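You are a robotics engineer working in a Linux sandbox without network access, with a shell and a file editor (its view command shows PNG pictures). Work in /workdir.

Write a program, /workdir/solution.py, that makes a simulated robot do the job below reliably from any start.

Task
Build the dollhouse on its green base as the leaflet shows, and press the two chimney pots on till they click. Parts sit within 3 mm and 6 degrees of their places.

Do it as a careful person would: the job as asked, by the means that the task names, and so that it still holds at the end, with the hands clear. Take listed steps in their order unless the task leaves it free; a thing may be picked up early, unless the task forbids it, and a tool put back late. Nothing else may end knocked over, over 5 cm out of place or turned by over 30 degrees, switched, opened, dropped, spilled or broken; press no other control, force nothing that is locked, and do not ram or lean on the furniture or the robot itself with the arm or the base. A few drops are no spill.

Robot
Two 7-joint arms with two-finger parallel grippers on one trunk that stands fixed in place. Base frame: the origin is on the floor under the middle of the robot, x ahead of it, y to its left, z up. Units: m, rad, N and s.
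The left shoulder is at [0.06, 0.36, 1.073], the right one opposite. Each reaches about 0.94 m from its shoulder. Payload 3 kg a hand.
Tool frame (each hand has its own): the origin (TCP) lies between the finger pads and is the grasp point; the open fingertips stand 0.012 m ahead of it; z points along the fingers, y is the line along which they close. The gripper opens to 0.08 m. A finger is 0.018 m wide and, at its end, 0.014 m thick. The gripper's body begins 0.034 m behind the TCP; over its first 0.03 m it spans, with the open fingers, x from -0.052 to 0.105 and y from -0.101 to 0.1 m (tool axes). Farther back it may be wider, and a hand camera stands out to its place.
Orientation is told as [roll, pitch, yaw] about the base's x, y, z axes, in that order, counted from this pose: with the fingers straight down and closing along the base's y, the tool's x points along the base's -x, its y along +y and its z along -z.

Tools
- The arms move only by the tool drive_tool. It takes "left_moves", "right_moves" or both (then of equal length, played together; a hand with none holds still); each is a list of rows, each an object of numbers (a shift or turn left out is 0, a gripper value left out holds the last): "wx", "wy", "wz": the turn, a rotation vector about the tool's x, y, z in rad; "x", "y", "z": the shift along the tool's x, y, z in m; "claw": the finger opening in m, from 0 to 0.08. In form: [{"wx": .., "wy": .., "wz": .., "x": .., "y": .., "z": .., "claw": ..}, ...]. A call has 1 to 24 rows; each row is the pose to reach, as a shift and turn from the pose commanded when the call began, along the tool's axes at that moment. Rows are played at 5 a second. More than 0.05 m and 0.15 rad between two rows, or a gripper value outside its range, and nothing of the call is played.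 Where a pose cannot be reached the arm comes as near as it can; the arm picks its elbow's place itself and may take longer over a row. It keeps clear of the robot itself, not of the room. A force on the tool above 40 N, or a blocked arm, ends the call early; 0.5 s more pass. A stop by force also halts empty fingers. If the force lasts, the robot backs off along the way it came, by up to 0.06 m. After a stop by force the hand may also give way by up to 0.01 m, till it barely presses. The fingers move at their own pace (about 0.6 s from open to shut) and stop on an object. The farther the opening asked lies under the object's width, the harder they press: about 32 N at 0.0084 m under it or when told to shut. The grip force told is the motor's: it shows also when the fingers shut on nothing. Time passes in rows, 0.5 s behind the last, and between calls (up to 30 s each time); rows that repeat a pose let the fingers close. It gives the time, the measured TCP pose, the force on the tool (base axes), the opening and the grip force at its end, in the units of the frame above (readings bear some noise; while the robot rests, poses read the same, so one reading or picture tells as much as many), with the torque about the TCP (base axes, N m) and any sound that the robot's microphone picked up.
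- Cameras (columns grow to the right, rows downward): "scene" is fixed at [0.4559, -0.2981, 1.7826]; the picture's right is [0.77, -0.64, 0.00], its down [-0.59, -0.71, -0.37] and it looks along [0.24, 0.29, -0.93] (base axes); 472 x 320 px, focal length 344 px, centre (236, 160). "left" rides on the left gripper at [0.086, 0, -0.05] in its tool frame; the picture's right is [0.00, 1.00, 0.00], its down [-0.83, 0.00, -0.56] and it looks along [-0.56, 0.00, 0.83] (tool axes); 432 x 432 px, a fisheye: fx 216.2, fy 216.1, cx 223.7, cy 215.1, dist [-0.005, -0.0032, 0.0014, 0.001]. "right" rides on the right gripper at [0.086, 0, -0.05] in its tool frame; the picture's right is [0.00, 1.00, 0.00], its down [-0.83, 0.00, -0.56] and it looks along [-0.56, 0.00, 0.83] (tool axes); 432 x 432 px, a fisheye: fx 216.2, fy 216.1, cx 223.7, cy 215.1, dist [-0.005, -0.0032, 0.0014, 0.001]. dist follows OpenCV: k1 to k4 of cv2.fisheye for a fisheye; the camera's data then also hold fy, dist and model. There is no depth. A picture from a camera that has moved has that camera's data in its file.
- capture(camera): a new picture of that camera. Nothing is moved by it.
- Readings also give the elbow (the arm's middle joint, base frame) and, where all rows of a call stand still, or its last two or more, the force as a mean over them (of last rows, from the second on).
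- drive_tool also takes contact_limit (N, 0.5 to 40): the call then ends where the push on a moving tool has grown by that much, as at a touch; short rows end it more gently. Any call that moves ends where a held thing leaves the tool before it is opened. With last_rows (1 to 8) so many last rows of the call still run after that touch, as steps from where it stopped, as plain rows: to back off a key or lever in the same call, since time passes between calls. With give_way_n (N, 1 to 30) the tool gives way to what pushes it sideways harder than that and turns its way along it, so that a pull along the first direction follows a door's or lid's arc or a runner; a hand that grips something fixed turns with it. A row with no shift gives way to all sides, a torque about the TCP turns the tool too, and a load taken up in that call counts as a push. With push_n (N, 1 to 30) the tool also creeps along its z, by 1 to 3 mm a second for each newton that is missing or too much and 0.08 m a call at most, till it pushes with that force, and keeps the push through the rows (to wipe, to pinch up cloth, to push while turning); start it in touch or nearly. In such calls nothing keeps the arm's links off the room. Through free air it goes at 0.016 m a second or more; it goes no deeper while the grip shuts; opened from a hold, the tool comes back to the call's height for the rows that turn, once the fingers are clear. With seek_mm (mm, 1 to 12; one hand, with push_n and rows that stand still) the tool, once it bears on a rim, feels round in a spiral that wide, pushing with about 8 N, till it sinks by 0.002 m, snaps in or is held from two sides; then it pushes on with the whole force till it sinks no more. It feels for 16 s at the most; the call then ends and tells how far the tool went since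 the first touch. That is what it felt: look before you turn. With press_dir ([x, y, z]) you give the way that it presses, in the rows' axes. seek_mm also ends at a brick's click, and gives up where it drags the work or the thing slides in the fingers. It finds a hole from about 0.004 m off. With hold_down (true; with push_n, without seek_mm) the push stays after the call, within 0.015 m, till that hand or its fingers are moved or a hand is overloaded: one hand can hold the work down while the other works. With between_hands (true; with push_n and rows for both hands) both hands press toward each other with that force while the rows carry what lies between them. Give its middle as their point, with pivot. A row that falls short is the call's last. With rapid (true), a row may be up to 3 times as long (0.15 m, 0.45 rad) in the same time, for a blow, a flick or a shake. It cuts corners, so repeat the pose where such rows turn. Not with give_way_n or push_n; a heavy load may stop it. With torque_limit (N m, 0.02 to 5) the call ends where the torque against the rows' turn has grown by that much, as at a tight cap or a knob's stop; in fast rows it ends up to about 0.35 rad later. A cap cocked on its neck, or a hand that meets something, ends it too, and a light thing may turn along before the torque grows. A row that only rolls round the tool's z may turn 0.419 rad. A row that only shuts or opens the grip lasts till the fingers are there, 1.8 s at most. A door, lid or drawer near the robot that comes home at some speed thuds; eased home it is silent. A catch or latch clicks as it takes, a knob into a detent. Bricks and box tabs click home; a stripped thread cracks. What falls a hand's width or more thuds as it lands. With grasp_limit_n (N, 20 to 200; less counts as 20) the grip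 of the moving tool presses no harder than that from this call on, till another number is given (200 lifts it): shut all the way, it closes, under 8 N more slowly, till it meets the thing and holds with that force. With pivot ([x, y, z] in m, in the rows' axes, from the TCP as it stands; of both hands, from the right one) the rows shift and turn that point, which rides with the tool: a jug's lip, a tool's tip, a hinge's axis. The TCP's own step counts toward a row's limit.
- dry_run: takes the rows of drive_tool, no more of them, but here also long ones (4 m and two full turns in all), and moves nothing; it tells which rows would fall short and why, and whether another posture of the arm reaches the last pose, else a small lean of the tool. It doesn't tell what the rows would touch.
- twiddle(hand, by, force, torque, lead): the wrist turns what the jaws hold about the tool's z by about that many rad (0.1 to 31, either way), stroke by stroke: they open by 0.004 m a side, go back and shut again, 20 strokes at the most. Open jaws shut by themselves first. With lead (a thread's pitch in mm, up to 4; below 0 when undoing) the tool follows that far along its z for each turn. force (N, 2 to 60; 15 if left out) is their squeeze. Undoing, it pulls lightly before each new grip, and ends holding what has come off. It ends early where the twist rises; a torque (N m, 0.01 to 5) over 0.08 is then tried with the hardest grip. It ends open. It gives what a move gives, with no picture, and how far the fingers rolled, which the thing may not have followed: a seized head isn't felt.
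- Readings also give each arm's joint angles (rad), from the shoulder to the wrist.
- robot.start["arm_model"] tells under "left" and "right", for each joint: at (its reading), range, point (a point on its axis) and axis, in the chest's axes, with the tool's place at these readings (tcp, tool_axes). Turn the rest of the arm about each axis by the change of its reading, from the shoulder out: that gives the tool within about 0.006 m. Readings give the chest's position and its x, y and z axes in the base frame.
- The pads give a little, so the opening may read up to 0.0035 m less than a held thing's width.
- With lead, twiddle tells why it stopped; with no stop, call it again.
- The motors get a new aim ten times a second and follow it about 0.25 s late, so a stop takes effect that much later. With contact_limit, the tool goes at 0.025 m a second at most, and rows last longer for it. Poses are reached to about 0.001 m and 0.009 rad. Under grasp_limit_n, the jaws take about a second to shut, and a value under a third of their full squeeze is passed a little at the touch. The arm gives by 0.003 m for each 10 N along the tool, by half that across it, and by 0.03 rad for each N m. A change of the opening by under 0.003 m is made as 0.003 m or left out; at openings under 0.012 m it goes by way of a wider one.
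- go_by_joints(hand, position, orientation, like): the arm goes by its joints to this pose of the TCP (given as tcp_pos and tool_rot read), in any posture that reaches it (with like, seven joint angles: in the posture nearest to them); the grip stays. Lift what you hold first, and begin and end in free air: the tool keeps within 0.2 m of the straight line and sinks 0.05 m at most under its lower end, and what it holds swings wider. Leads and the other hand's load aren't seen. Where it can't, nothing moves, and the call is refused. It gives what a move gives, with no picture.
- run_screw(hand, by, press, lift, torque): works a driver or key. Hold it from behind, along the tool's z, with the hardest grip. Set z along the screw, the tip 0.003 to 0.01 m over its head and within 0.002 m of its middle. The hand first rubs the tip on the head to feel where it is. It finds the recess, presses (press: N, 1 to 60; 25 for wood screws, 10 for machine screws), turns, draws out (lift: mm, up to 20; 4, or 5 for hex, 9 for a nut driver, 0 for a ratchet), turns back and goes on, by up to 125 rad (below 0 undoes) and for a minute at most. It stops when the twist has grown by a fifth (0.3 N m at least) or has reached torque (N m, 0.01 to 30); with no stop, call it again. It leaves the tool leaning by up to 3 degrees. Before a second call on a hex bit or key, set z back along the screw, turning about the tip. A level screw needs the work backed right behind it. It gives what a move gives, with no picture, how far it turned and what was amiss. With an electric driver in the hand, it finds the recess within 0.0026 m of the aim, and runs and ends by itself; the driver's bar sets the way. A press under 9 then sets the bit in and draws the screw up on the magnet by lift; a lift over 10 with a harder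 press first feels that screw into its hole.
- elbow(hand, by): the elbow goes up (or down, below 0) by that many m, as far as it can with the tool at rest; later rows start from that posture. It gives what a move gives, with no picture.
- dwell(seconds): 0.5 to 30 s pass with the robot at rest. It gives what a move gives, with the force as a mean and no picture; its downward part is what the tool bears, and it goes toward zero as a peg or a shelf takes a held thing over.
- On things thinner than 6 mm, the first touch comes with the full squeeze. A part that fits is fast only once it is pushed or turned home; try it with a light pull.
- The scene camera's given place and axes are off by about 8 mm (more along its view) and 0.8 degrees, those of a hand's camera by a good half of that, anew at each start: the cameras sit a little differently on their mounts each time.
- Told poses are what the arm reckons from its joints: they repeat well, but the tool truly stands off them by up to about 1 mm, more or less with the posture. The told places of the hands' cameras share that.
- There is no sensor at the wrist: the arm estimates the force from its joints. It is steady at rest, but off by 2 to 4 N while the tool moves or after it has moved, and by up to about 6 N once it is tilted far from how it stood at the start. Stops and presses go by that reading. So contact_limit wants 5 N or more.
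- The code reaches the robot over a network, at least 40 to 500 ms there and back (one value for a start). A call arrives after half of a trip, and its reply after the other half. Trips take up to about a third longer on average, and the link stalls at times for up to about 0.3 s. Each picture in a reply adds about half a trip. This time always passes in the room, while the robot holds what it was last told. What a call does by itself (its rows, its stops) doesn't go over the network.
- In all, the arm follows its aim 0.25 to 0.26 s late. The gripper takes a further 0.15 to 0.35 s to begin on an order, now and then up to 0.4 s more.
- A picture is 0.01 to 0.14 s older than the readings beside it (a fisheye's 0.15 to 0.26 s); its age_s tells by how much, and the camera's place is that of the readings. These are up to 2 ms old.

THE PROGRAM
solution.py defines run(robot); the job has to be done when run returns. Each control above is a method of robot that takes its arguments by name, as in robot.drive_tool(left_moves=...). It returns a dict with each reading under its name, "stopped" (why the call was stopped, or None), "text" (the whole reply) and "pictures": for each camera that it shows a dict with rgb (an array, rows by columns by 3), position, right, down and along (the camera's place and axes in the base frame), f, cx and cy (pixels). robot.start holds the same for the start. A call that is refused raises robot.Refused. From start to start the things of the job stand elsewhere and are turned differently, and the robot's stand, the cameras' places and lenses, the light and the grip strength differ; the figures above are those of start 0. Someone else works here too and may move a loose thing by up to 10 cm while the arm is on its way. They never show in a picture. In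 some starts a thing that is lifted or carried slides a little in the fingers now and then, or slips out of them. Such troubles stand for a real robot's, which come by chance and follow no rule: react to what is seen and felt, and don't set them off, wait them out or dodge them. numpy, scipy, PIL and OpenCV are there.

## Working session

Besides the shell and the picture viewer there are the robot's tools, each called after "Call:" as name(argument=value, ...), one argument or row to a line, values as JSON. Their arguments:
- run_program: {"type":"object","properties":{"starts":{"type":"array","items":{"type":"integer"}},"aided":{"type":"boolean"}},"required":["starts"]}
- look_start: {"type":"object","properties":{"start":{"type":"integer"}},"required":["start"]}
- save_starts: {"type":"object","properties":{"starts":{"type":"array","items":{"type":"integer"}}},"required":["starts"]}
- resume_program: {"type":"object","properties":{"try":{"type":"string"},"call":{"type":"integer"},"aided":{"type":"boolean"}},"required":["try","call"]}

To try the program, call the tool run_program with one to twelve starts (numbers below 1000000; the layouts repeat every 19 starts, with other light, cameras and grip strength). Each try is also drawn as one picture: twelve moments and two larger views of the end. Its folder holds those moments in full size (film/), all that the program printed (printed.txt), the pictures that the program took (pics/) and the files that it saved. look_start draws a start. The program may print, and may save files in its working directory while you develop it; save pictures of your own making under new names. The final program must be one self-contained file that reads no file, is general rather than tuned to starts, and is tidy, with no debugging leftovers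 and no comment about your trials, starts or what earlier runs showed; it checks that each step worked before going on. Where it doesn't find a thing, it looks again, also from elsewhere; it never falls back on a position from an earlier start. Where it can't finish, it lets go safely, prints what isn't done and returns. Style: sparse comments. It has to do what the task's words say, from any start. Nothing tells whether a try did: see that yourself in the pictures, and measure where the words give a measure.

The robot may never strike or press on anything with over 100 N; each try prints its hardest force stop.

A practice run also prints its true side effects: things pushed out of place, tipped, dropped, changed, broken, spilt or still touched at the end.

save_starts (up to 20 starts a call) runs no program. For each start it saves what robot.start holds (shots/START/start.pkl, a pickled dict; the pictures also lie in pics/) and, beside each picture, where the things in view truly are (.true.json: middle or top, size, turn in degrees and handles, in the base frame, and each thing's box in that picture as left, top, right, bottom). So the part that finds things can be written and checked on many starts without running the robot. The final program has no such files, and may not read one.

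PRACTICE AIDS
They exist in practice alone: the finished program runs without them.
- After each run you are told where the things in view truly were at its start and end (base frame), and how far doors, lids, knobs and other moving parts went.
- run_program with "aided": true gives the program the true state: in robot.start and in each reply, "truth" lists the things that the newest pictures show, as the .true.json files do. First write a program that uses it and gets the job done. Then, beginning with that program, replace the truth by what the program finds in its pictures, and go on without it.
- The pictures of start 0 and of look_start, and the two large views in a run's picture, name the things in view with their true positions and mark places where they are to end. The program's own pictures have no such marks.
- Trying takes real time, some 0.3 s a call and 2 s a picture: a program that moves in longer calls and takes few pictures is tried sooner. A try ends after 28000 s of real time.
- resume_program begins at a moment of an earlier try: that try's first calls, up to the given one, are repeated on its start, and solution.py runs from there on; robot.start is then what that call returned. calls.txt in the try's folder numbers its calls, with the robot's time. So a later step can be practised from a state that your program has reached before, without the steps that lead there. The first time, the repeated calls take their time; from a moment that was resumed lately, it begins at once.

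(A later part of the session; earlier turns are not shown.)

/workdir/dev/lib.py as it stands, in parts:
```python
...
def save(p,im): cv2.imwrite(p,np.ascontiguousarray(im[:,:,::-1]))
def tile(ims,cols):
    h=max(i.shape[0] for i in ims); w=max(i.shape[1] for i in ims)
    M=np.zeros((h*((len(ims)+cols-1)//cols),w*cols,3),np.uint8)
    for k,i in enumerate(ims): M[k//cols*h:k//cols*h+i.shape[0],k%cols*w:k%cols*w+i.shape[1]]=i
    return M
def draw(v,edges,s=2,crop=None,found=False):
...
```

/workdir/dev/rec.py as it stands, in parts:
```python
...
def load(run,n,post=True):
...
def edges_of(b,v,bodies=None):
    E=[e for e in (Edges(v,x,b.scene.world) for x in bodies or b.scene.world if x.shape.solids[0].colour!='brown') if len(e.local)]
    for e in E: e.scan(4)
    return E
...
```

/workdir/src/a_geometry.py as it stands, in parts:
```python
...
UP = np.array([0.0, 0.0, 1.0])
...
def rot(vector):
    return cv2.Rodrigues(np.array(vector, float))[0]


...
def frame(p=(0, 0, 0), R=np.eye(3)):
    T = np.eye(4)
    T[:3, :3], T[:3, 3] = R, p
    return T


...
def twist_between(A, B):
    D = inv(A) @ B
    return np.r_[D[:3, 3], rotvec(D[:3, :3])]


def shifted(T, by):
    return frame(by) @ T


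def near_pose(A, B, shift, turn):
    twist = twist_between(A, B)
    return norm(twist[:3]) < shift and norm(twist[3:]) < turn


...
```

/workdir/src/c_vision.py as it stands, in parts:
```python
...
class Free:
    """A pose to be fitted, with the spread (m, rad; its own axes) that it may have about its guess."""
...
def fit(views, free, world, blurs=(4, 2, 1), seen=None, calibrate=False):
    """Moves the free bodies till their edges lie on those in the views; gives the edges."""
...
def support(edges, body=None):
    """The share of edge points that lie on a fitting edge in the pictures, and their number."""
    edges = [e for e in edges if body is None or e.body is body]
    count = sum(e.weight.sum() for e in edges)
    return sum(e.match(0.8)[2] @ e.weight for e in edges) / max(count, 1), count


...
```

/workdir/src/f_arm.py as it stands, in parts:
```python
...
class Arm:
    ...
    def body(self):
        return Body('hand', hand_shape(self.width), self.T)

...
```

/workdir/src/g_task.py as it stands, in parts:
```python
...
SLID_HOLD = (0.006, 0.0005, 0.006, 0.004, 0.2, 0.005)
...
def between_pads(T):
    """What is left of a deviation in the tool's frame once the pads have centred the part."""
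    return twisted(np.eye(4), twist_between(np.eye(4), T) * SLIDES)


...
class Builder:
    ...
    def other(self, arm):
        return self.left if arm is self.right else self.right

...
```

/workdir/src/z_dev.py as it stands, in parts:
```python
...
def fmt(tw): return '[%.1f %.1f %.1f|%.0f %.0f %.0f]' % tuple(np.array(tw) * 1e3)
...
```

View /workdir/runs/029_start910/film.png

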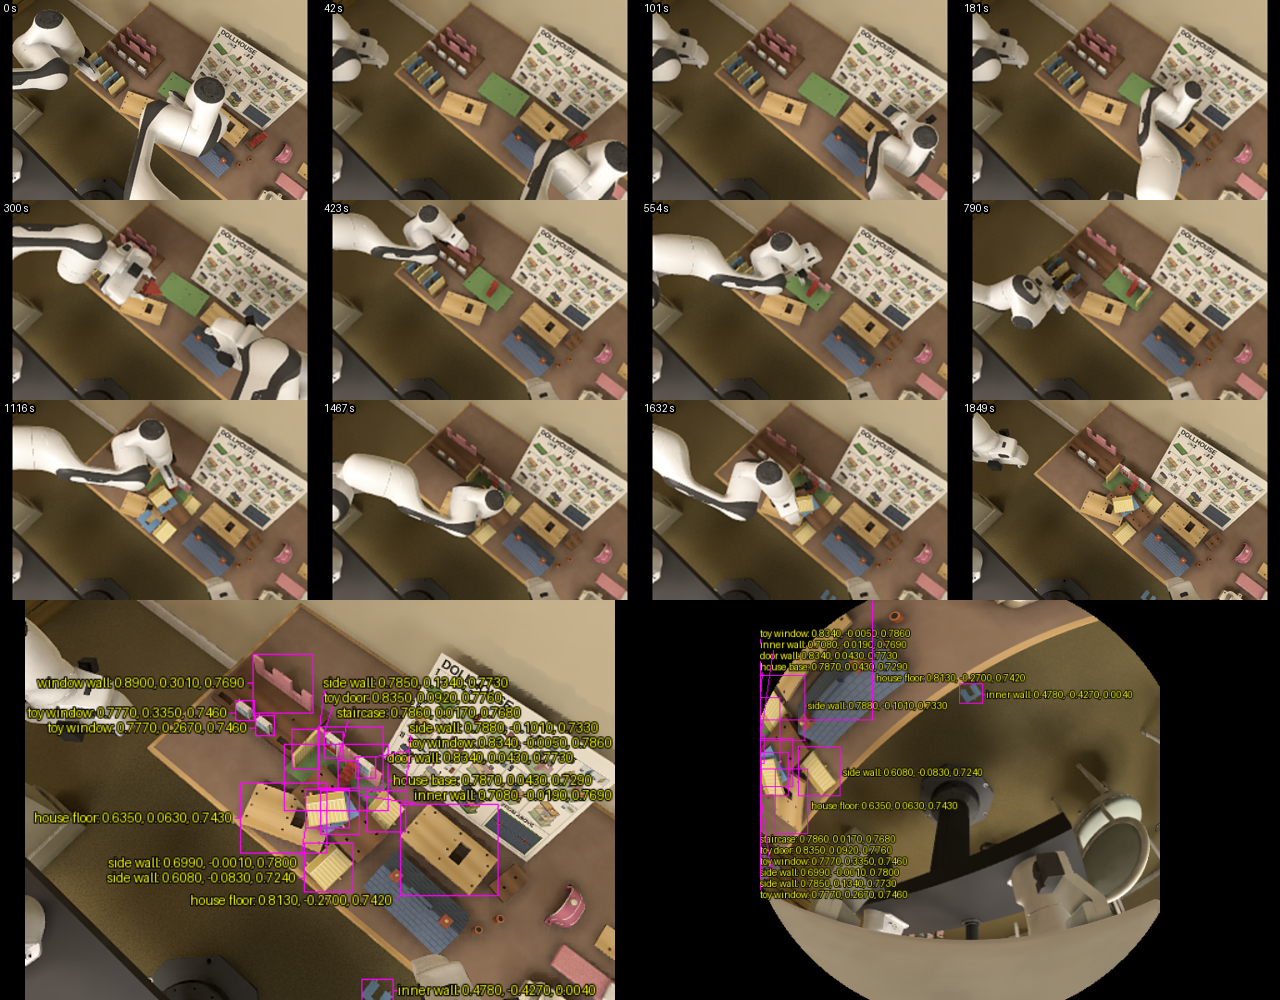

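```bash
cd /workdir/dev; python rec.py 029_start910 s1 raw 97 98 99 100 112
```

```text
(no output)
```

View /workdir/v/a.png

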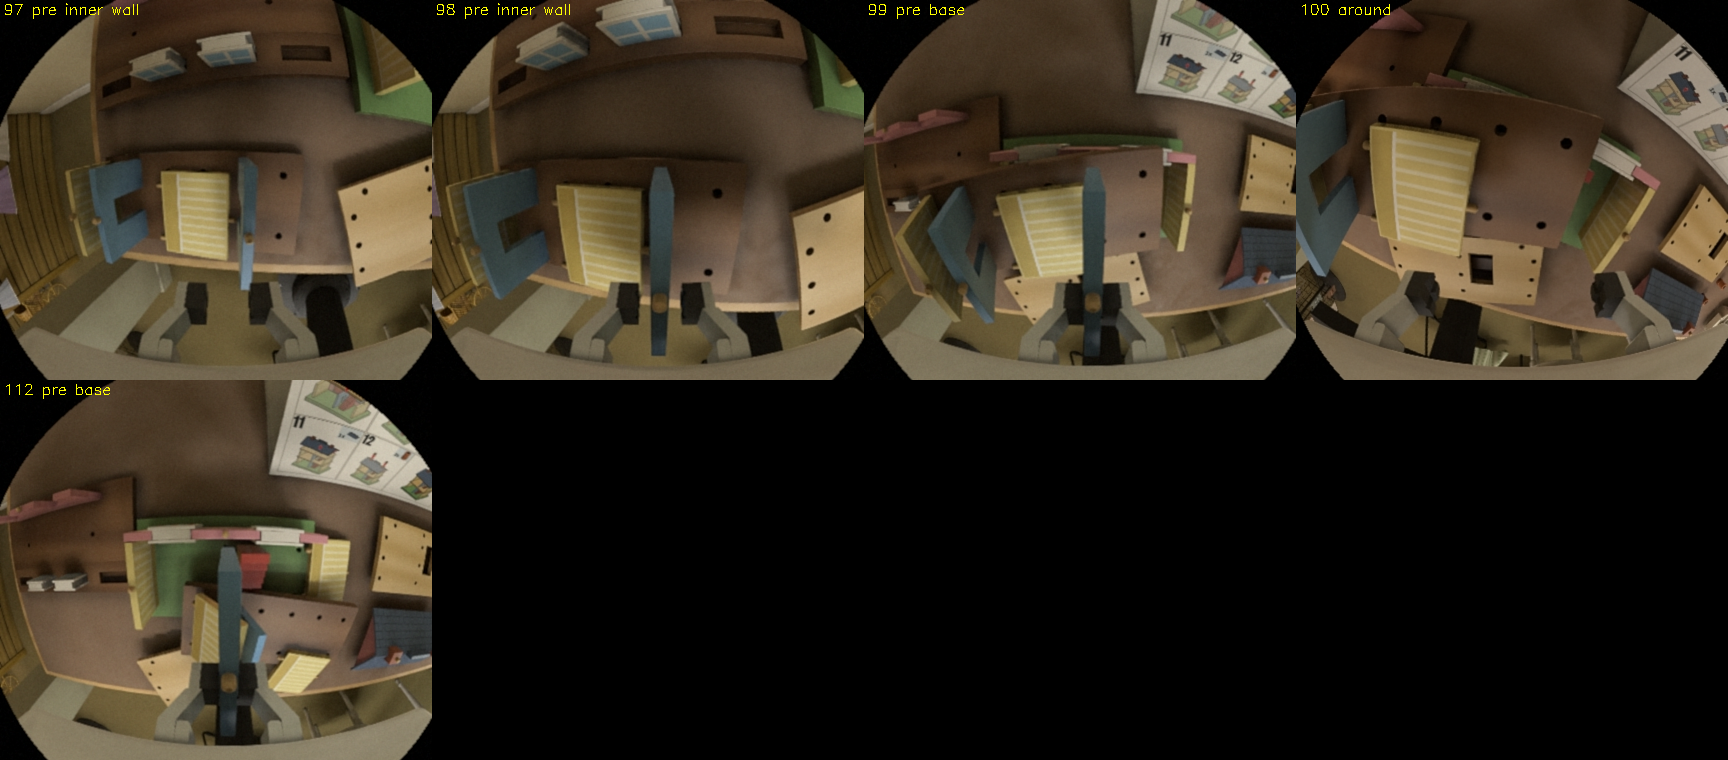

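```bash
cd /workdir/runs; grep -v "guess\|  dry\|root\|flat" 029_start901/log.txt | awk '/ v108 ==/{on=1} on' | cut -c1-190 | head -44; cd ../dev; python rec.py 029_start901 s1 110 111 113 116 119 121 123 124
```

```text
  964 c340 v108 == window wall left lean 28 cost 38.1 w59 skew [0. 0. 0.]
  998 c342 v109 see window wall 0.77/160 [0.1 -0.2 0.1|-2 -2 -0]
 1004 c345 v110 see window wall 0.75/198 [0.3 0.2 0.0|-4 2 -2]
 1006 c346 v110   grip 59.2 [0.3 0.9 0.7|1 -6 2]
 1008 c347 v110   HANDOVER to right cost 20.2 [-0.08   0.     0.062] [ 0.87  0.   -0.5 ]
 1026 c352 v111 see window wall 0.75/176 [0.1 0.2 0.0|5 -0 1] held 0.75/176 [-1.2 -0.2 0.2|2 1 0]
 1038 c355 v112 see window wall 0.78/97 [0.5 -0.2 -0.7|-2 -1 -1] held 0.78/98 [-0.1 0.2 -1.3|-2 3 -2]
 1045 c357 v113 see window wall 0.77/138 [-0.0 -0.0 0.0|-0 1 -0] held 0.77/138 [-0.1 0.0 -1.0|-1 1 -1]
 1050 c358 v113   grip 7.9 [0.3 -0.2 0.4|-2 0 -0]
 1054 c361 v114   given held 0.75/217 [0.1 -0.1 -0.2|-1 -6 2]
 1068 c364 v114   HANDOVER to left cost 16.8 [ 0.014 -0.     0.062] [-0.   -0.17 -0.98]
 1083 c368 v115 see window wall 0.76/132 [0.0 0.1 -0.0|2 0 1] held 0.76/132 [0.7 0.1 0.3|0 -6 1]
 1092 c370 v116 see window wall 0.59/178 [-0.2 -0.0 -0.3|1 -0 0] held 0.59/179 [0.1 0.6 0.3|-3 -4 3]
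 1100 c372 v117 see window wall 0.59/154 [-0.1 -0.1 0.1|-1 1 0] held 0.58/154 [0.4 0.8 0.0|-4 -6 0]
 1105 c373 v117   grip 9.5 [-0.7 0.6 -0.5|-18 -1 -6]
 1110 c376 v118   given held 0.42/89 [0.1 -0.3 -0.8|-0 -5 0]
 1124 c378 v118   UNWIND [-2.087, 0.632, 2.023, 2.536, -0.665, 1.026, -2.126]
 1134 c380 v118   BY JOINTS 0.6 [2.072, -1.382, -1.161, 1.913, -1.243, 1.885, -1.408]
 1135 c381 v118   BY JOINTS 0.66 [2.201, -1.346, -1.227, 1.693, -1.293, 1.876, -1.508]
 1137 c382 v118   BY JOINTS 0.55 [1.969, -1.419, -1.105, 2.082, -1.197, 1.885, -2.236]
 1147 c384 v118   BY JOINTS 0.66 [-1.002, 0.473, 1.333, 1.77, -0.478, 1.286, -0.995]
 1157 c388 v119 see base 0.76/254 [-0.2 0.8 0.4|5 -1 -1] held 0.45/114 [-0.6 -0.1 -0.2|-5 -5 -2]
 1166 c392 v120 see base 0.71/263 [-0.2 0.3 0.0|1 1 -0] held 0.41/112 [-0.4 0.1 -0.1|-3 -5 -0]
 1166 c392 v120   off [0.1 -0.6 10.8|-6 -1 2]
 1171 c394 v121 see base 0.69/264 [0.1 -0.0 -0.1|-0 -1 0] held 0.41/112 [-0.4 0.1 -0.0|-3 -5 -1]
 1171 c394 v121   off [-0.0 -0.6 11.2|-6 -1 2]
 1177 c396 v122 see base 0.73/260 [0.1 -0.1 -0.0|0 -0 -1] held 0.42/112 [-0.5 0.1 -0.0|-4 -5 -1]
 1177 c396 v122   off [-0.4 1.0 11.2|2 3 3]
 1184 c398 v123 see base 0.74/266 [0.1 0.1 -0.0|0 1 0] held 0.42/111 [-0.6 0.0 -0.0|-3 -5 -1]
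 1184 c398 v123   off [0.9 -0.6 10.4|5 -7 -6]
 1188 c399 v123   height -0.7 [0.5 1.7 0.3]
 1193 c402 v124 see base 0.50/424 [-0.1 -0.9 0.1|2 -2 3]
 1193 c402 v124   check 0.13 [0.4 1.2 4.2|10 -7 -10]
 1217 c411 v128   track window wall 0.71 [0.877 0.038 0.734] up [0.01 0.96 0.27]
 1217 c411 v128   RECHECK 0.10 [18.9 51.4 -117.6|1301 -40 -36]
 1217 c411 v128 END Trouble('no grasp on the window wall is in reach')
```

View /workdir/v/a.png

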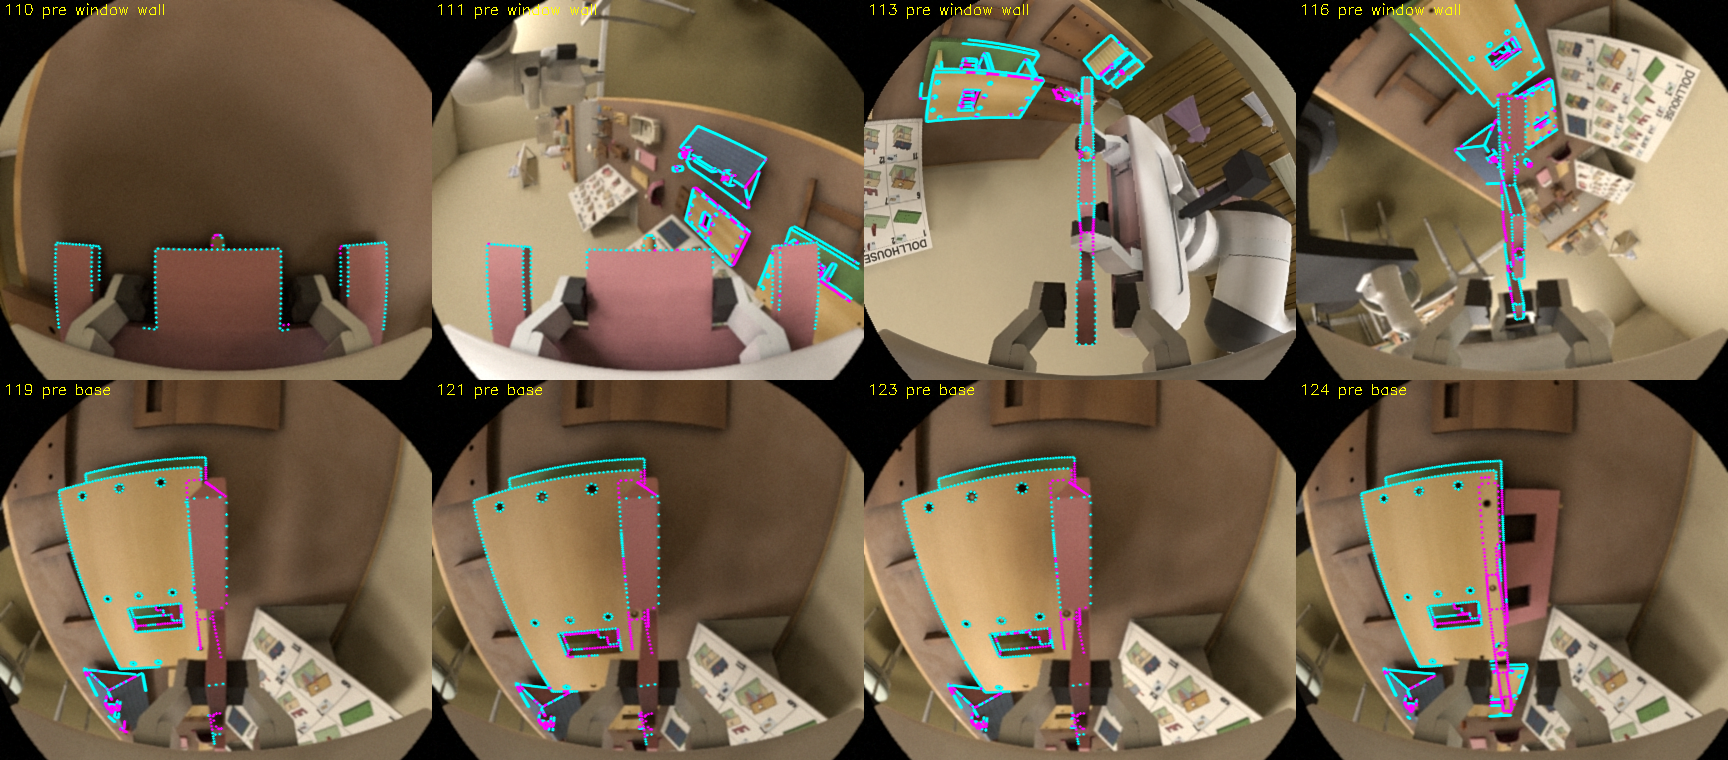

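```bash
cd /workdir/runs; grep -v "guess\|  dry\|root\|flat" 029_start909/log.txt | awk '/ v115 DROP/{on=1} on' | cut -c1-170 | head -24; cd ../dev; python rec.py 029_start909 s1 116 120 121 127 145 170 171 177
```

```text
  828 c352 v115 DROP 19 side wall hand [0.639 0.388 0.881] rest [0.647 0.387 0.768]
  850 c362 v119   track side wall 0.82 [0.604 0.388 0.737] up [1.   0.   0.01]
  850 c362 v119 
  850 c362 v119 == side wall left lean 18 cost 23.5 w70 skew [ 0.2 -0.   0.2]
  884 c364 v120 see side wall 0.84/124 [0.0 0.6 0.0|2 -0 -0]
  891 c366 v120   STOP stopped in row 19 (left hand): touch [ 0.3  2.4 -0.6]
  892 c367 v120   STOP stopped in row 2 (left hand): touch [-0.7  1.2  0.4]
  892 c368 v121 see side wall 0.42/141 [0.0 1.8 0.3|40 -0 0]
  892 c368 v121   MISS True [-2.1 -1.5 -8.0|-0 -6 -3]
  920 c379 v125   track side wall 0.76 [0.606 0.389 0.737] up [-1.   -0.01 -0.  ]
  920 c379 v125 == side wall left lean 18 cost 44.0 w70 skew [-0.2  0.   0.2]
  956 c382 v126 see side wall 0.82/100 [-0.0 -0.1 -0.3|0 -0 -0]
  963 c384 v126   STOP stopped in row 19 (left hand): touch [-0.7  3.  -0.9]
  964 c385 v126   STOP stopped in row 2 (left hand): touch [0.  1.6 0.2]
  964 c386 v127 see side wall 0.68/152 [0.2 -0.4 -2.0|-30 0 -0]
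  964 c386 v127   MISS True [2.3 0.1 -8.3|3 1 -1]
  987 c396 v131   track side wall 0.77 [0.607 0.388 0.737] up [-1.   -0.01 -0.  ]
  987 c396 v131   DRAG left [ 0. 20.  0.] cost 0.5 lean 0 [0.611 0.417 0.753]
 1033 c400 v131   dragged [ 1. 18. -6.] [-0.4 -1.   5.6]
 1055 c409 v135   track side wall 0.80 [0.609 0.406 0.736] up [-0.96  0.07 -0.28]
 1055 c409 v135   DRAG left [35. 20.  0.] cost 4.0 lean 17 [0.658 0.431 0.748]
 1104 c413 v135   dragged [ 33.  19. -11.] [-10.8  -0.9   8.2]
 1125 c422 v139   track side wall 0.81 [0.613 0.423 0.732] up [-0.97  0.   -0.26]
 1125 c422 v139   DRAG left [-10. -17.   5.] cost 5.4 lean 17 [0.63  0.436 0.75 ]
```

View /workdir/v/a.png

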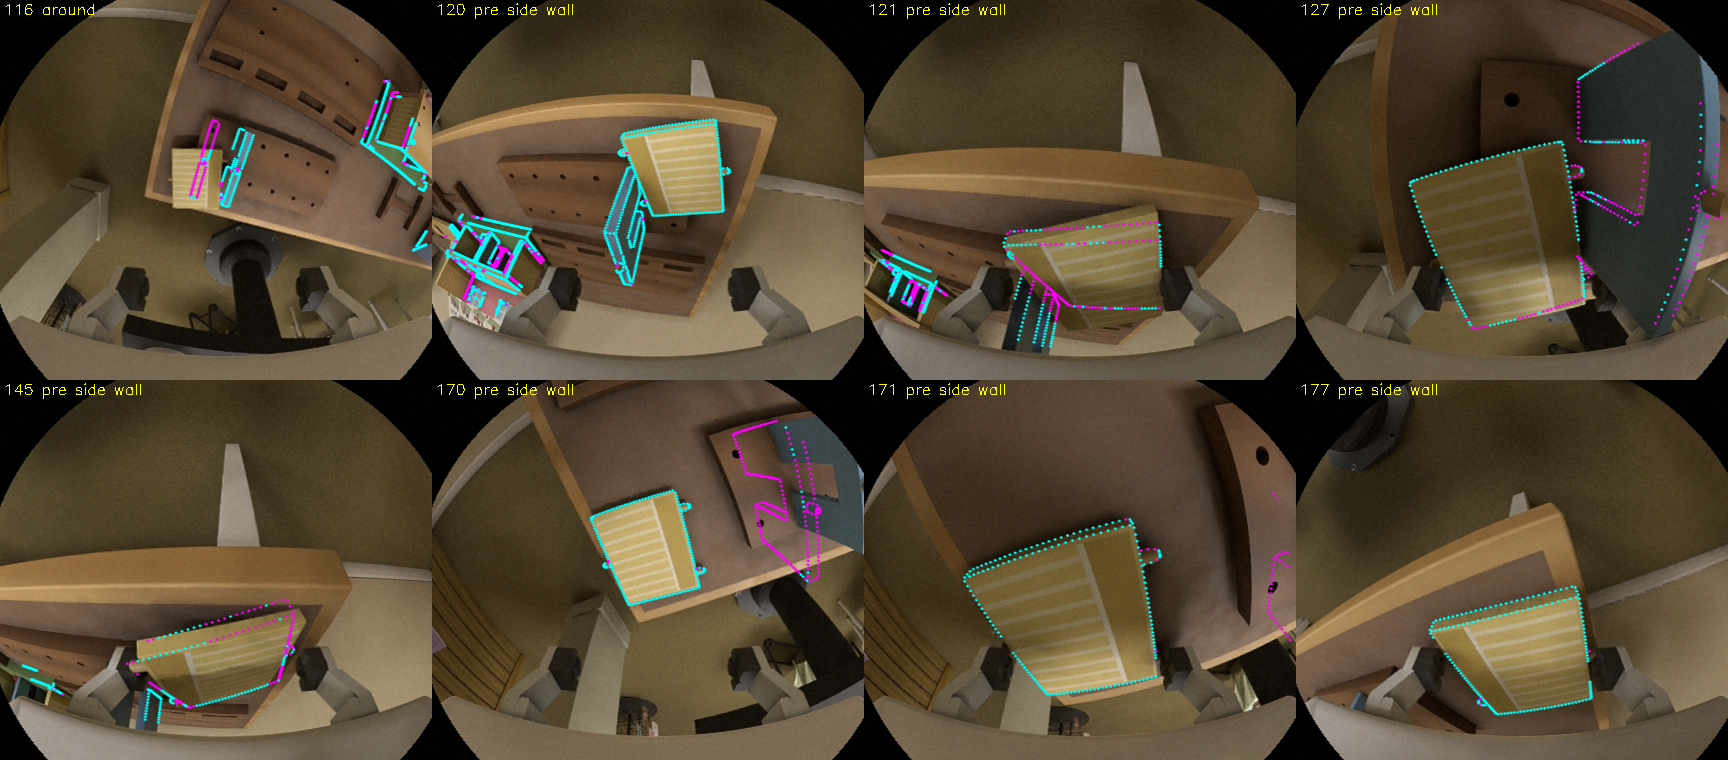

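```bash
cd /workdir/runs; grep -v "guess\|  dry\|flat" 029_start911/log.txt | awk '/ v162 DROP/{on=1} on' | cut -c1-170 | head -40; grep -h "KNOCKED" -B1 029_*/log.txt | grep near | cut -c1-120; grep -c KNOCKED 029_*/log.txt | tr '\n' ' '; grep -h "MISS" 029_start909/log.txt | cut -c1-100; grep -H "force on the tool\|STOP" 029_start902/log.txt 029_start909/log.txt | grep -v "touch\|INJECT\|left the tool" | cut -c1-250
```

```text
 1567 c536 v162 DROP 2 floor hand [0.747 0.039 0.888] rest [ 0.645 -0.018  0.743]
 1599 c548 v166   root base 0.64/1443 [0.1 0.7 -0.1|2 -1 1]
 1599 c548 v166   root long rack 0.75/463 [-0.6 1.4 0.3|1 -1 0]
 1599 c548 v166   near inner wall 0.49/278 0.77 [0.2 0.6 0.6|-0 111 -2]
 1599 c548 v166   KNOCKED inner wall
 1599 c548 v166   near staircase 0.68/134 0.67 [-0.6 0.1 -0.5|17 12 14]
 1599 c548 v166   track floor 0.84 [0.684 0.057 0.742] up [ 0.16 -0.02  0.99]
 1599 c548 v166   root base 0.74/1047 [-0.1 -0.1 0.0|-0 0 0]
 1599 c548 v166   near staircase 0.67/134 0.68 [-0.9 0.2 -0.5|19 25 29]
 1599 c548 v166 
 1634 c549 v166 == floor right lean 21 cost 2.5 w58 skew [0. 0. 0.]
 1638 c551 v167 see floor 0.84/249 [-0.8 -0.2 -0.2|-10 2 -1]
 1644 c554 v168 see floor 0.69/277 [0.2 -0.4 0.1|-4 0 2]
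 1646 c555 v168   grip 57.6 [-0.1 1.1 -0.1|2 -2 -3]
 1650 c558 v169 see base 0.67/285 [-1.1 -0.0 -0.6|1 2 -2] held 0.78/267 [0.3 0.6 0.1|1 2 -0]
 1658 c562 v170 see base 0.67/99 [0.2 -0.3 0.1|-1 1 -1] held 0.69/280 [0.4 0.6 0.3|0 2 0]
 1658 c562 v170   off [-0.3 0.4 10.7|-2 4 6]
 1661 c564 v171 see base 0.66/103 [0.0 -0.4 -0.1|0 -0 1] held 0.70/277 [0.2 0.9 0.3|1 3 -1]
 1661 c564 v171   off [-0.1 -0.1 9.5|-2 0 -1]
 1663 c565 v171   STOP stopped in row 7 (right hand): touch [-0.6 -0.9 -1. ]
 1663 c565 v171   height 7.0 [-0.6 -0.9 -1. ]
 1666 c568 v172 see base 0.67/101 [-0.0 -0.2 -0.0|-0 0 0] held 0.68/277 [0.1 0.8 -0.3|4 7 -1]
 1666 c568 v172   off [-0.2 0.1 10.8|4 3 -5]
 1672 c570 v173 see base 0.65/103 [-0.1 -0.1 0.0|0 0 1] held 0.69/282 [-0.0 0.6 -0.2|4 7 -2]
 1672 c570 v173   off [-0.1 -0.4 9.8|5 1 4]
 1674 c572 v174 see base 0.68/103 [0.2 0.3 0.1|0 -0 1] held 0.72/281 [0.1 0.7 -0.4|4 7 -1]
 1674 c572 v174   off [0.1 -0.2 10.1|-3 -1 -3]
 1677 c573 v174   height 0.1 [ 0.2 -1.   2.3]
 1681 c576 v175 see base 0.79/365 [0.2 0.1 -0.0|0 -1 -1]
 1681 c576 v175   check 0.80 [-0.0 0.0 0.0|-1 -1 0]
 1710 c587 v179   root base 0.79/1238 [0.7 0.3 0.5|1 -1 -1]
 1710 c587 v179   near staircase 0.57/92 0.58 [-0.8 -0.5 -0.9|-6 21 27]
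 1710 c587 v179 END Trouble('no grasp on the inner wall is in reach')
  755 c268 v84   near inner wall 0.20/264 0.56 [0.4 -0.2 1.2|-4 236 0]
  823 c285 v90   near side wall 0.50/323 0.77 [-0.1 0.1 0.8|-1 -83 -13]
 1599 c548 v166   near inner wall 0.49/278 0.77 [0.2 0.6 0.6|-0 111 -2]
029_start900/log.txt:0 029_start901/log.txt:0 029_start902/log.txt:0 029_start903/log.txt:0 029_start904/log.txt:0 029_start905/log.txt:0 029_start906/log.txt:0 029_start907/log.txt:0 029_start908/log.txt:0 029_start909/log.txt:0 029_start910/log.txt:2 029_start911/log.txt:1   892 c368 v121   MISS True [-2.1 -1.5 -8.0|-0 -6 -3]
  964 c386 v127   MISS True [2.3 0.1 -8.3|3 1 -1]
 1237 c442 v145   MISS True [-5.2 -0.5 -9.1|-25 -7 9]
 1310 c460 v151   MISS True [0.0 -0.3 -15.2|2 -4 2]
 1513 c502 v165   MISS True [1.4 -0.0 0.3|-6 4 4]
 1588 c520 v171   MISS True [0.4 -0.0 -6.5|1 -1 -5]
 1654 c536 v177   MISS True [0.3 0.3 -6.5|-0 7 -3]
 1721 c553 v183   MISS True [-0.3 0.5 -6.4|4 0 -3]
029_start902/log.txt: 1547 c593 v187   STOP stopped in row 1 (right hand): the force on the tool passed its limit at 40 N (the readings are from after the stop) [ 1.4 -0.8 -0.4]
029_start909/log.txt: 1513 c502 v165   STOP stopped in row 1 (left hand): the force on the tool passed its limit at 40 N (the readings are from after the stop) [-1.1  3.6  1.4]
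```

```bash
cd /workdir/runs; grep -v "guess\|  dry\|flat" 029_start902/log.txt | awk '/ v184 /{on=1} on' | cut -c1-170 | head -22; grep -E "^ *59[0-4]" 029_start902/calls.txt | cut -c1-250; grep -h RECHECK -B4 029_start90[279]/log.txt 029_start911/log.txt | grep -v "guess\|flat" | cut -c1-150
```

```text
 1525 c581 v184 see roof 0.69/307 [0.3 0.3 -0.8|-3 -1 0]
 1527 c582 v184   grip 59.8 [0.8 -0.3 0.9|-1 -4 -3]
 1533 c585 v185 see base 0.77/192 [0.6 0.7 -0.2|2 2 1] held 0.68/306 [0.5 0.4 0.6|-3 -1 -3]
 1539 c589 v186 see base 0.55/116 [-0.3 -0.4 -0.0|1 1 -2] held 0.62/306 [0.5 0.4 0.5|-1 -0 -4]
 1539 c589 v186   off [-0.3 0.1 11.2|1 3 11]
 1542 c591 v187 see base 0.53/127 [0.3 0.1 -0.0|-1 -0 -3] held 0.63/306 [0.6 0.6 0.5|-1 -0 -0]
 1542 c591 v187   off [-0.5 -0.1 11.0|2 4 1]
 1546 c592 v187   height -0.2 [-0.5  0.6  0.4]
 1547 c593 v187   STOP stopped in row 1 (right hand): the force on the tool passed its limit at 40 N (the readings are from after the stop) [ 1.4 -0.8 -0.4]
 1547 c593 v187   TEXT stops so far: 1, the hardest at 40 N
 1549 c594 v187   TEXT stops so far: 1, the hardest at 40 N
 1549 c595 v188 see base 0.69/387 [-0.1 0.5 0.1|2 1 3]
 1549 c595 v188   check 0.70 [-0.0 0.2 -0.0|9 1 -1]
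 1549 c595 v188 #### step 16 cpu 414
 1549 c595 v188 == chimney pot right lean 25 cost 1.9
 1557 c596 v188   TEXT stops so far: 1, the hardest at 40 N
 1559 c597 v188   TEXT stops so far: 1, the hardest at 40 N
 1559 c598 v189 see chimney pot 0.84/24 [-0.1 -0.0 -0.1|-0 0 -0]
 1560 c599 v189   TEXT stops so far: 1, the hardest at 40 N
 1565 c600 v189   TEXT stops so far: 1, the hardest at 40 N
 1565 c601 v190 see chimney pot 0.77/54 [0.0 0.5 -0.0|0 -0 2]
 1567 c602 v190   TEXT stops so far: 1, the hardest at 40 N
590 1533.2 s drive_tool
591 1533.3 s capture
592 1536.3 s drive_tool
593 1537.6 s drive_tool
594 1539.3 s drive_tool
  168 c61 v22   track staircase 0.62 [ 0.762 -0.     0.763] up [-0.13  0.49  0.86]
  168 c61 v22   RECHECK 0.17 [4.1 -8.9 -5.3|516 142 23]
--
 1677 c640 v201   TEXT stops so far: 1, the hardest at 40 N
 1678 c641 v201   TEXT stops so far: 1, the hardest at 40 N
 1684 c643 v202   TEXT stops so far: 1, the hardest at 40 N
 1687 c644 v202   TEXT stops so far: 1, the hardest at 40 N
 1687 c645 v203   RECHECK 0.76 [0.2 -0.3 1.0|-7 -6 0]
--
 1777 c684 v215   TEXT stops so far: 1, the hardest at 40 N
 1783 c686 v216   TEXT stops so far: 1, the hardest at 40 N
 1786 c687 v216   TEXT stops so far: 1, the hardest at 40 N
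 1792 c689 v217   TEXT stops so far: 1, the hardest at 40 N
 1792 c690 v218   RECHECK 0.76 [0.1 -0.2 1.1|1 -1 0]
--
 1592 c607 v188   TEXT heard: snap
 1592 c607 v188   press True [-1.2 -1.9  9.2]
 1597 c610 v189 see base 0.80/278 [0.0 -0.1 0.2|0 0 3]
 1597 c610 v189   check 0.72 [1.2 0.1 3.6|8 4 -0]
 1621 c620 v193   RECHECK 0.76 [0.4 0.1 0.7|3 -4 -0]
--
 1670 c640 v198   TEXT heard: snap
 1670 c640 v198   press True [-2.8 -0.7  7.2]
 1674 c643 v199 see base 0.74/398 [0.5 -0.4 -0.5|-1 -0 -2]
 1674 c643 v199   check 0.76 [1.7 -0.1 2.3|-4 -1 0]
 1695 c652 v203   RECHECK 0.74 [0.0 -0.3 1.2|-3 1 -0]
--
  438 c182 v62   off [0.2 0.0 10.8|-1 2 -1]
  441 c183 v62   height 0.9 [-0.4  1.6  1.8]
  445 c186 v63 see base 0.70/380 [-0.0 0.3 0.1|-2 -0 -3]
  445 c186 v63   check 0.77 [0.2 0.5 4.3|-7 -2 3]
  478 c197 v67   RECHECK 0.77 [0.1 0.5 -0.1|9 -2 3]
--
 1414 c467 v141   off [-0.2 -0.0 11.0|-3 -1 -4]
 1417 c468 v141   height 0.2 [-1.5 -0.5  5. ]
 1421 c471 v142 see base 0.70/384 [-0.2 0.4 -0.1|-1 0 0]
 1421 c471 v142   check 0.78 [0.1 1.6 2.7|7 -0 5]
 1448 c481 v146   RECHECK 0.79 [0.1 0.7 -0.1|6 -1 4]
```

```bash
cd /workdir/runs; grep -v "guess\|  dry\|flat" 029_start902/log.txt | awk '/step 0 /{on=1} on' | cut -c1-170 | head -36; grep -c "passed its limit" 02[2-8]_*/log.txt | grep -v ":0"; cd ../dev;  python rec.py 029_start902 s1 15 16 17 18 19 23
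```

```text
   69 c32 v13 #### step 0 cpu 55
   69 c32 v13 == staircase right lean 30 cost 3.1
  103 c34 v14 see stair holder 0.78/53 [0.7 0.4 0.3|0 0 -0]
  108 c37 v15 see stair holder 0.76/82 [0.2 -0.2 -0.6|-1 0 -6]
  110 c38 v15   grip 25.8 [0.1 0.2 1.2|4 5 1]
  117 c41 v16 see base 0.79/149 [-0.0 -0.2 0.4|-2 1 0] held 0.37/66 [-0.2 0.1 3.0|0 20 0] SLID 0.64/130 [-6.9 0.4 18.4|-0 -361 3]
  126 c45 v17 see base 0.85/178 [0.1 0.3 0.3|-1 0 0] held 0.57/128 [-6.7 0.4 18.3|0 -361 0]
  126 c45 v17   off [-0.2 -0.6 11.1|1 -6 0]
  129 c46 v17   height -1.4 [ 2.2 -2.3  0.5]
  139 c48 v17   slide 39 [-45.4 -75.6 -0.1|1 -0 -15] [ 1.1 -1.3 -1.9]
  143 c51 v18 see base 0.17/239 [0.4 -2.9 -0.7|6 -6 -46]
  143 c51 v18   check 0.00 [0.0 0.0 0.0|0 0 -0]
  168 c61 v22   track staircase 0.62 [ 0.762 -0.     0.763] up [-0.13  0.49  0.86]
  168 c61 v22   RECHECK 0.17 [4.1 -8.9 -5.3|516 142 23]
  205 c63 v22 == staircase right lean 45 cost 2.1 w26 skew [-0.  0.  0.]
  210 c65 v23 see staircase 0.61/53 [0.2 -0.2 0.2|-2 -3 1]
  215 c68 v24 see staircase 0.67/88 [-0.2 0.1 -0.8|14 11 -1]
  217 c69 v24   grip 25.9 [-1.0 0.3 0.4|10 13 6]
  226 c72 v25 see base 0.13/153 [0.2 -1.7 0.3|-0 -0 46] held 0.71/54 [-1.4 0.6 1.2|-1 15 0]
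  254 c82 v29 find base [(0.69, 0.76), (0.08, 0.76), (0.85, 0.76), (0.69, 0.5)]
  254 c82 v29   found base moved by [ 76. -49.]
  268 c86 v30 see base 0.85/178 [0.1 -0.4 0.0|-1 1 -2] held 0.81/53 [-2.3 0.3 1.1|-1 19 0]
  278 c90 v31 see base 0.82/204 [0.4 -0.4 -0.3|0 -0 2] held 0.77/56 [-1.9 0.4 1.5|-0 19 0]
  278 c90 v31   off [9.3 -18.8 11.6|1 -2 -6]
  281 c92 v32 see base 0.84/207 [0.0 0.3 0.1|-1 -0 1] held 0.78/56 [-2.1 0.6 1.4|-1 20 0]
  281 c92 v32   off [8.0 -20.0 10.9|-3 4 1]
  284 c94 v33 see base 0.84/206 [-0.1 0.1 0.1|0 0 0] held 0.77/53 [-2.1 0.3 1.3|-0 20 -0]
  284 c94 v33   off [9.5 -20.0 10.8|3 -2 1]
  287 c96 v34 see base 0.83/206 [0.2 -0.1 0.0|-0 0 1] held 0.78/55 [-2.0 0.4 1.2|-1 21 -0]
  287 c96 v34   off [9.1 -20.0 10.7|-1 4 0]
  287 c96 v34   NOT ALIGNED
  287 c96 v34   LAY DOWN [0.655 0.013 0.808] [ 0.24  0.   -0.97]
  322 c109 v38   root floor 0.72/752 [0.1 0.1 0.0|-0 0 0]
  322 c109 v38   track staircase 0.71 [0.641 0.012 0.781] up [-0.01 -0.15  0.99]
  322 c109 v38   root floor 0.85/618 [0.0 -0.0 0.0|-0 0 0]
  370 c121 v42   root base 0.83/802 [-0.4 0.5 0.2|0 -0 -4]
025_start604/log.txt:1
026_start702/log.txt:12
026_start707/log.txt:1
```

View /workdir/v/a.png

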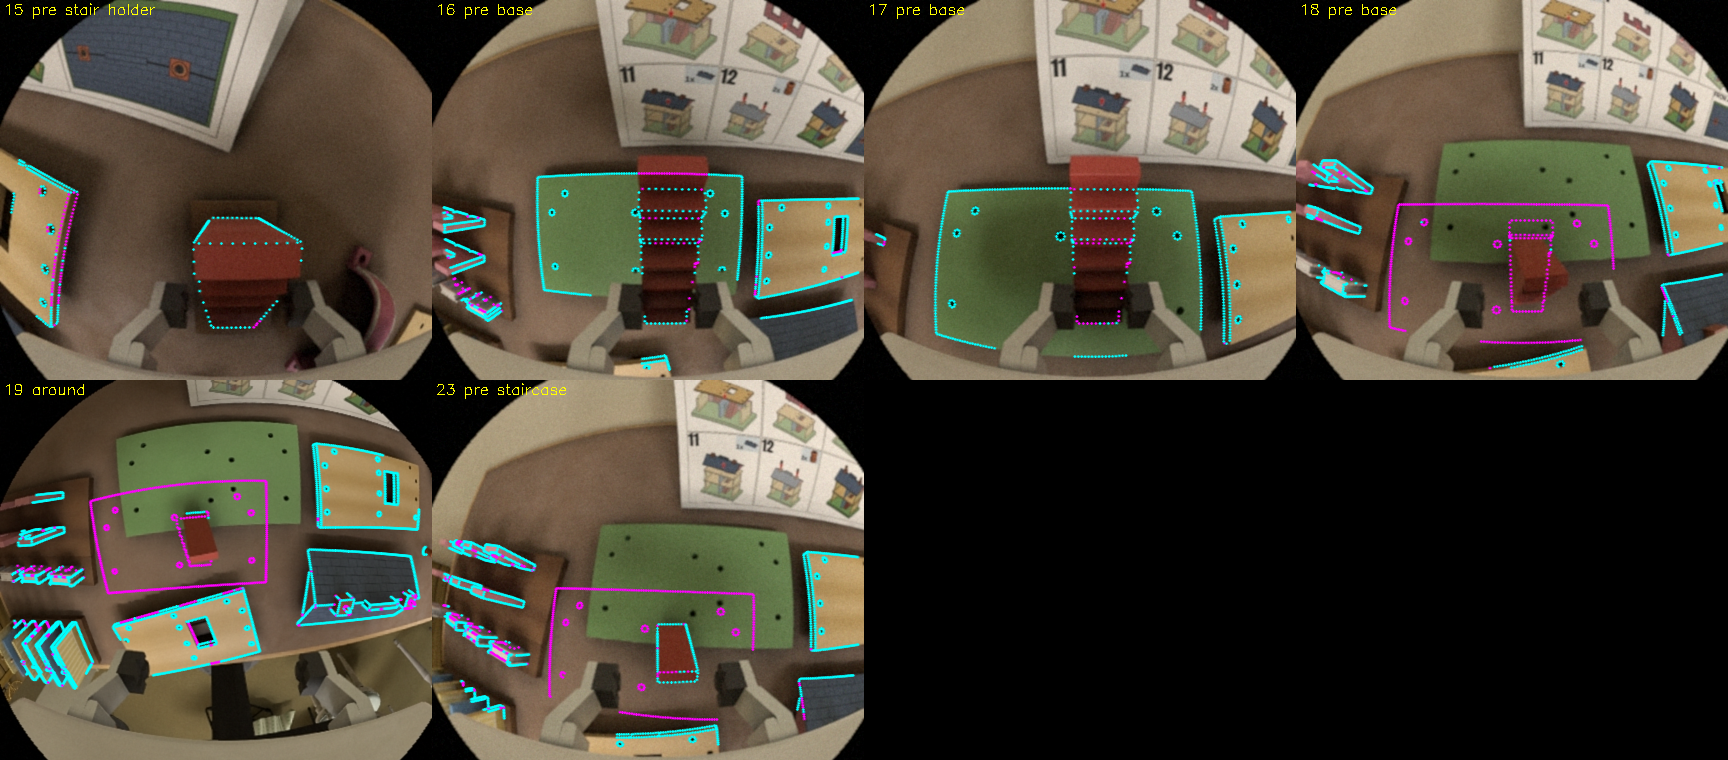

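```bash
cd /workdir/dev; cat > sl.py <<'EOF'
from rec import *
run,n=sys.argv[1],int(sys.argv[2])
b,arm,v=load(run,n,False); hold=arm.hold; world=b.scene.world+[b.other(arm).body()]; known=arm.T@between_pads(hold.local)
R=[]
for down in np.arange(-0.006,0.026,0.004):
  for x in (-0.008,0,0.008):
    for swing in np.arange(-0.75,0.8,0.25):
        hold.T=T=shifted(known,-down*UP)@frame((x,0,0),rot((0,swing,0)))
        sh,c=support(fit([v],[Free(hold,SLID_HOLD,T)],world,(8,4,2,1.3),[arm.load]))
        R.append((sh,c,hold.T,(round(down*1e3),x*1e3,round(swing,2))))
R.sort(key=lambda r:-r[0]); shown=[]; ims=[]
for sh,c,T,seed in R:
    if any(near_pose(T,U,0.003,0.05) for U in shown): continue
    shown.append(T); hold.T=T; print('%.2f %d'%(sh,c),fmt(twist_between(np.eye(4),hold.local)),'world',((T-known)[:3,3]*1e3).round(1),[r[3] for r in R if near_pose(T,r[2],0.003,0.05)][:8])
    v.name='%.2f'%sh; ims.append(draw(v,edges_of(b,v,[arm.load]),2,(150,120,300,360)))
    if len(shown)==6: break
save('/workdir/v/a.png',tile(ims,6))
EOF
python sl.py 029_start902 16
```

```text
0.77 198 [6.9 0.5 14.6|1 -492 0] world [12.6 -0.9 -8.2] [(6, 8.0, np.float64(-0.75))]
0.66 157 [-6.6 0.5 12.3|1 -500 1] world [ -0.2  -0.5 -13. ] [(14, -8.0, np.float64(-0.75)), (10, -8.0, np.float64(-0.75)), (6, -8.0, np.float64(-0.75))]
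0.64 130 [-6.9 0.4 18.3|0 -360 2] world [  2.5  -0.5 -18.4] [(14, 8.0, np.float64(-0.25)), (14, 0.0, np.float64(-0.5)), (10, 0.0, np.float64(-0.5)), (18, 0.0, np.float64(-0.5)), (10, 8.0, np.float64(-0.25)), (-2, 8.0, np.float64(-0.25)), (6, 8.0, np.float64(-0.25)), (2, 8.0, np.float64(-0.25))]
0.62 160 [-2.1 0.2 18.4|-1 -443 3] world [  6.7  -0.4 -16. ] [(18, 0.0, np.float64(-0.75)), (6, 8.0, np.float64(-0.5)), (18, 8.0, np.float64(-0.75)), (14, 8.0, np.float64(-0.5)), (10, 8.0, np.float64(-0.5)), (18, 8.0, np.float64(-0.5)), (22, 8.0, np.float64(-0.5)), (22, 8.0, np.float64(-0.75))]
0.60 61 [-19.9 0.3 21.9|0 -244 3] world [ -6.9  -0.1 -27.9] [(10, -8.0, np.float64(-0.25)), (2, -8.0, np.float64(-0.25)), (6, -8.0, np.float64(-0.25)), (14, -8.0, np.float64(-0.25))]
0.59 180 [-5.5 0.5 8.4|0 -610 2] world [-1.3 -0.4 -9. ] [(2, -8.0, np.float64(-0.75)), (-2, 0.0, np.float64(-0.5)), (2, 0.0, np.float64(-0.5)), (-2, -8.0, np.float64(-0.75)), (-6, 0.0, np.float64(-0.5))]
```

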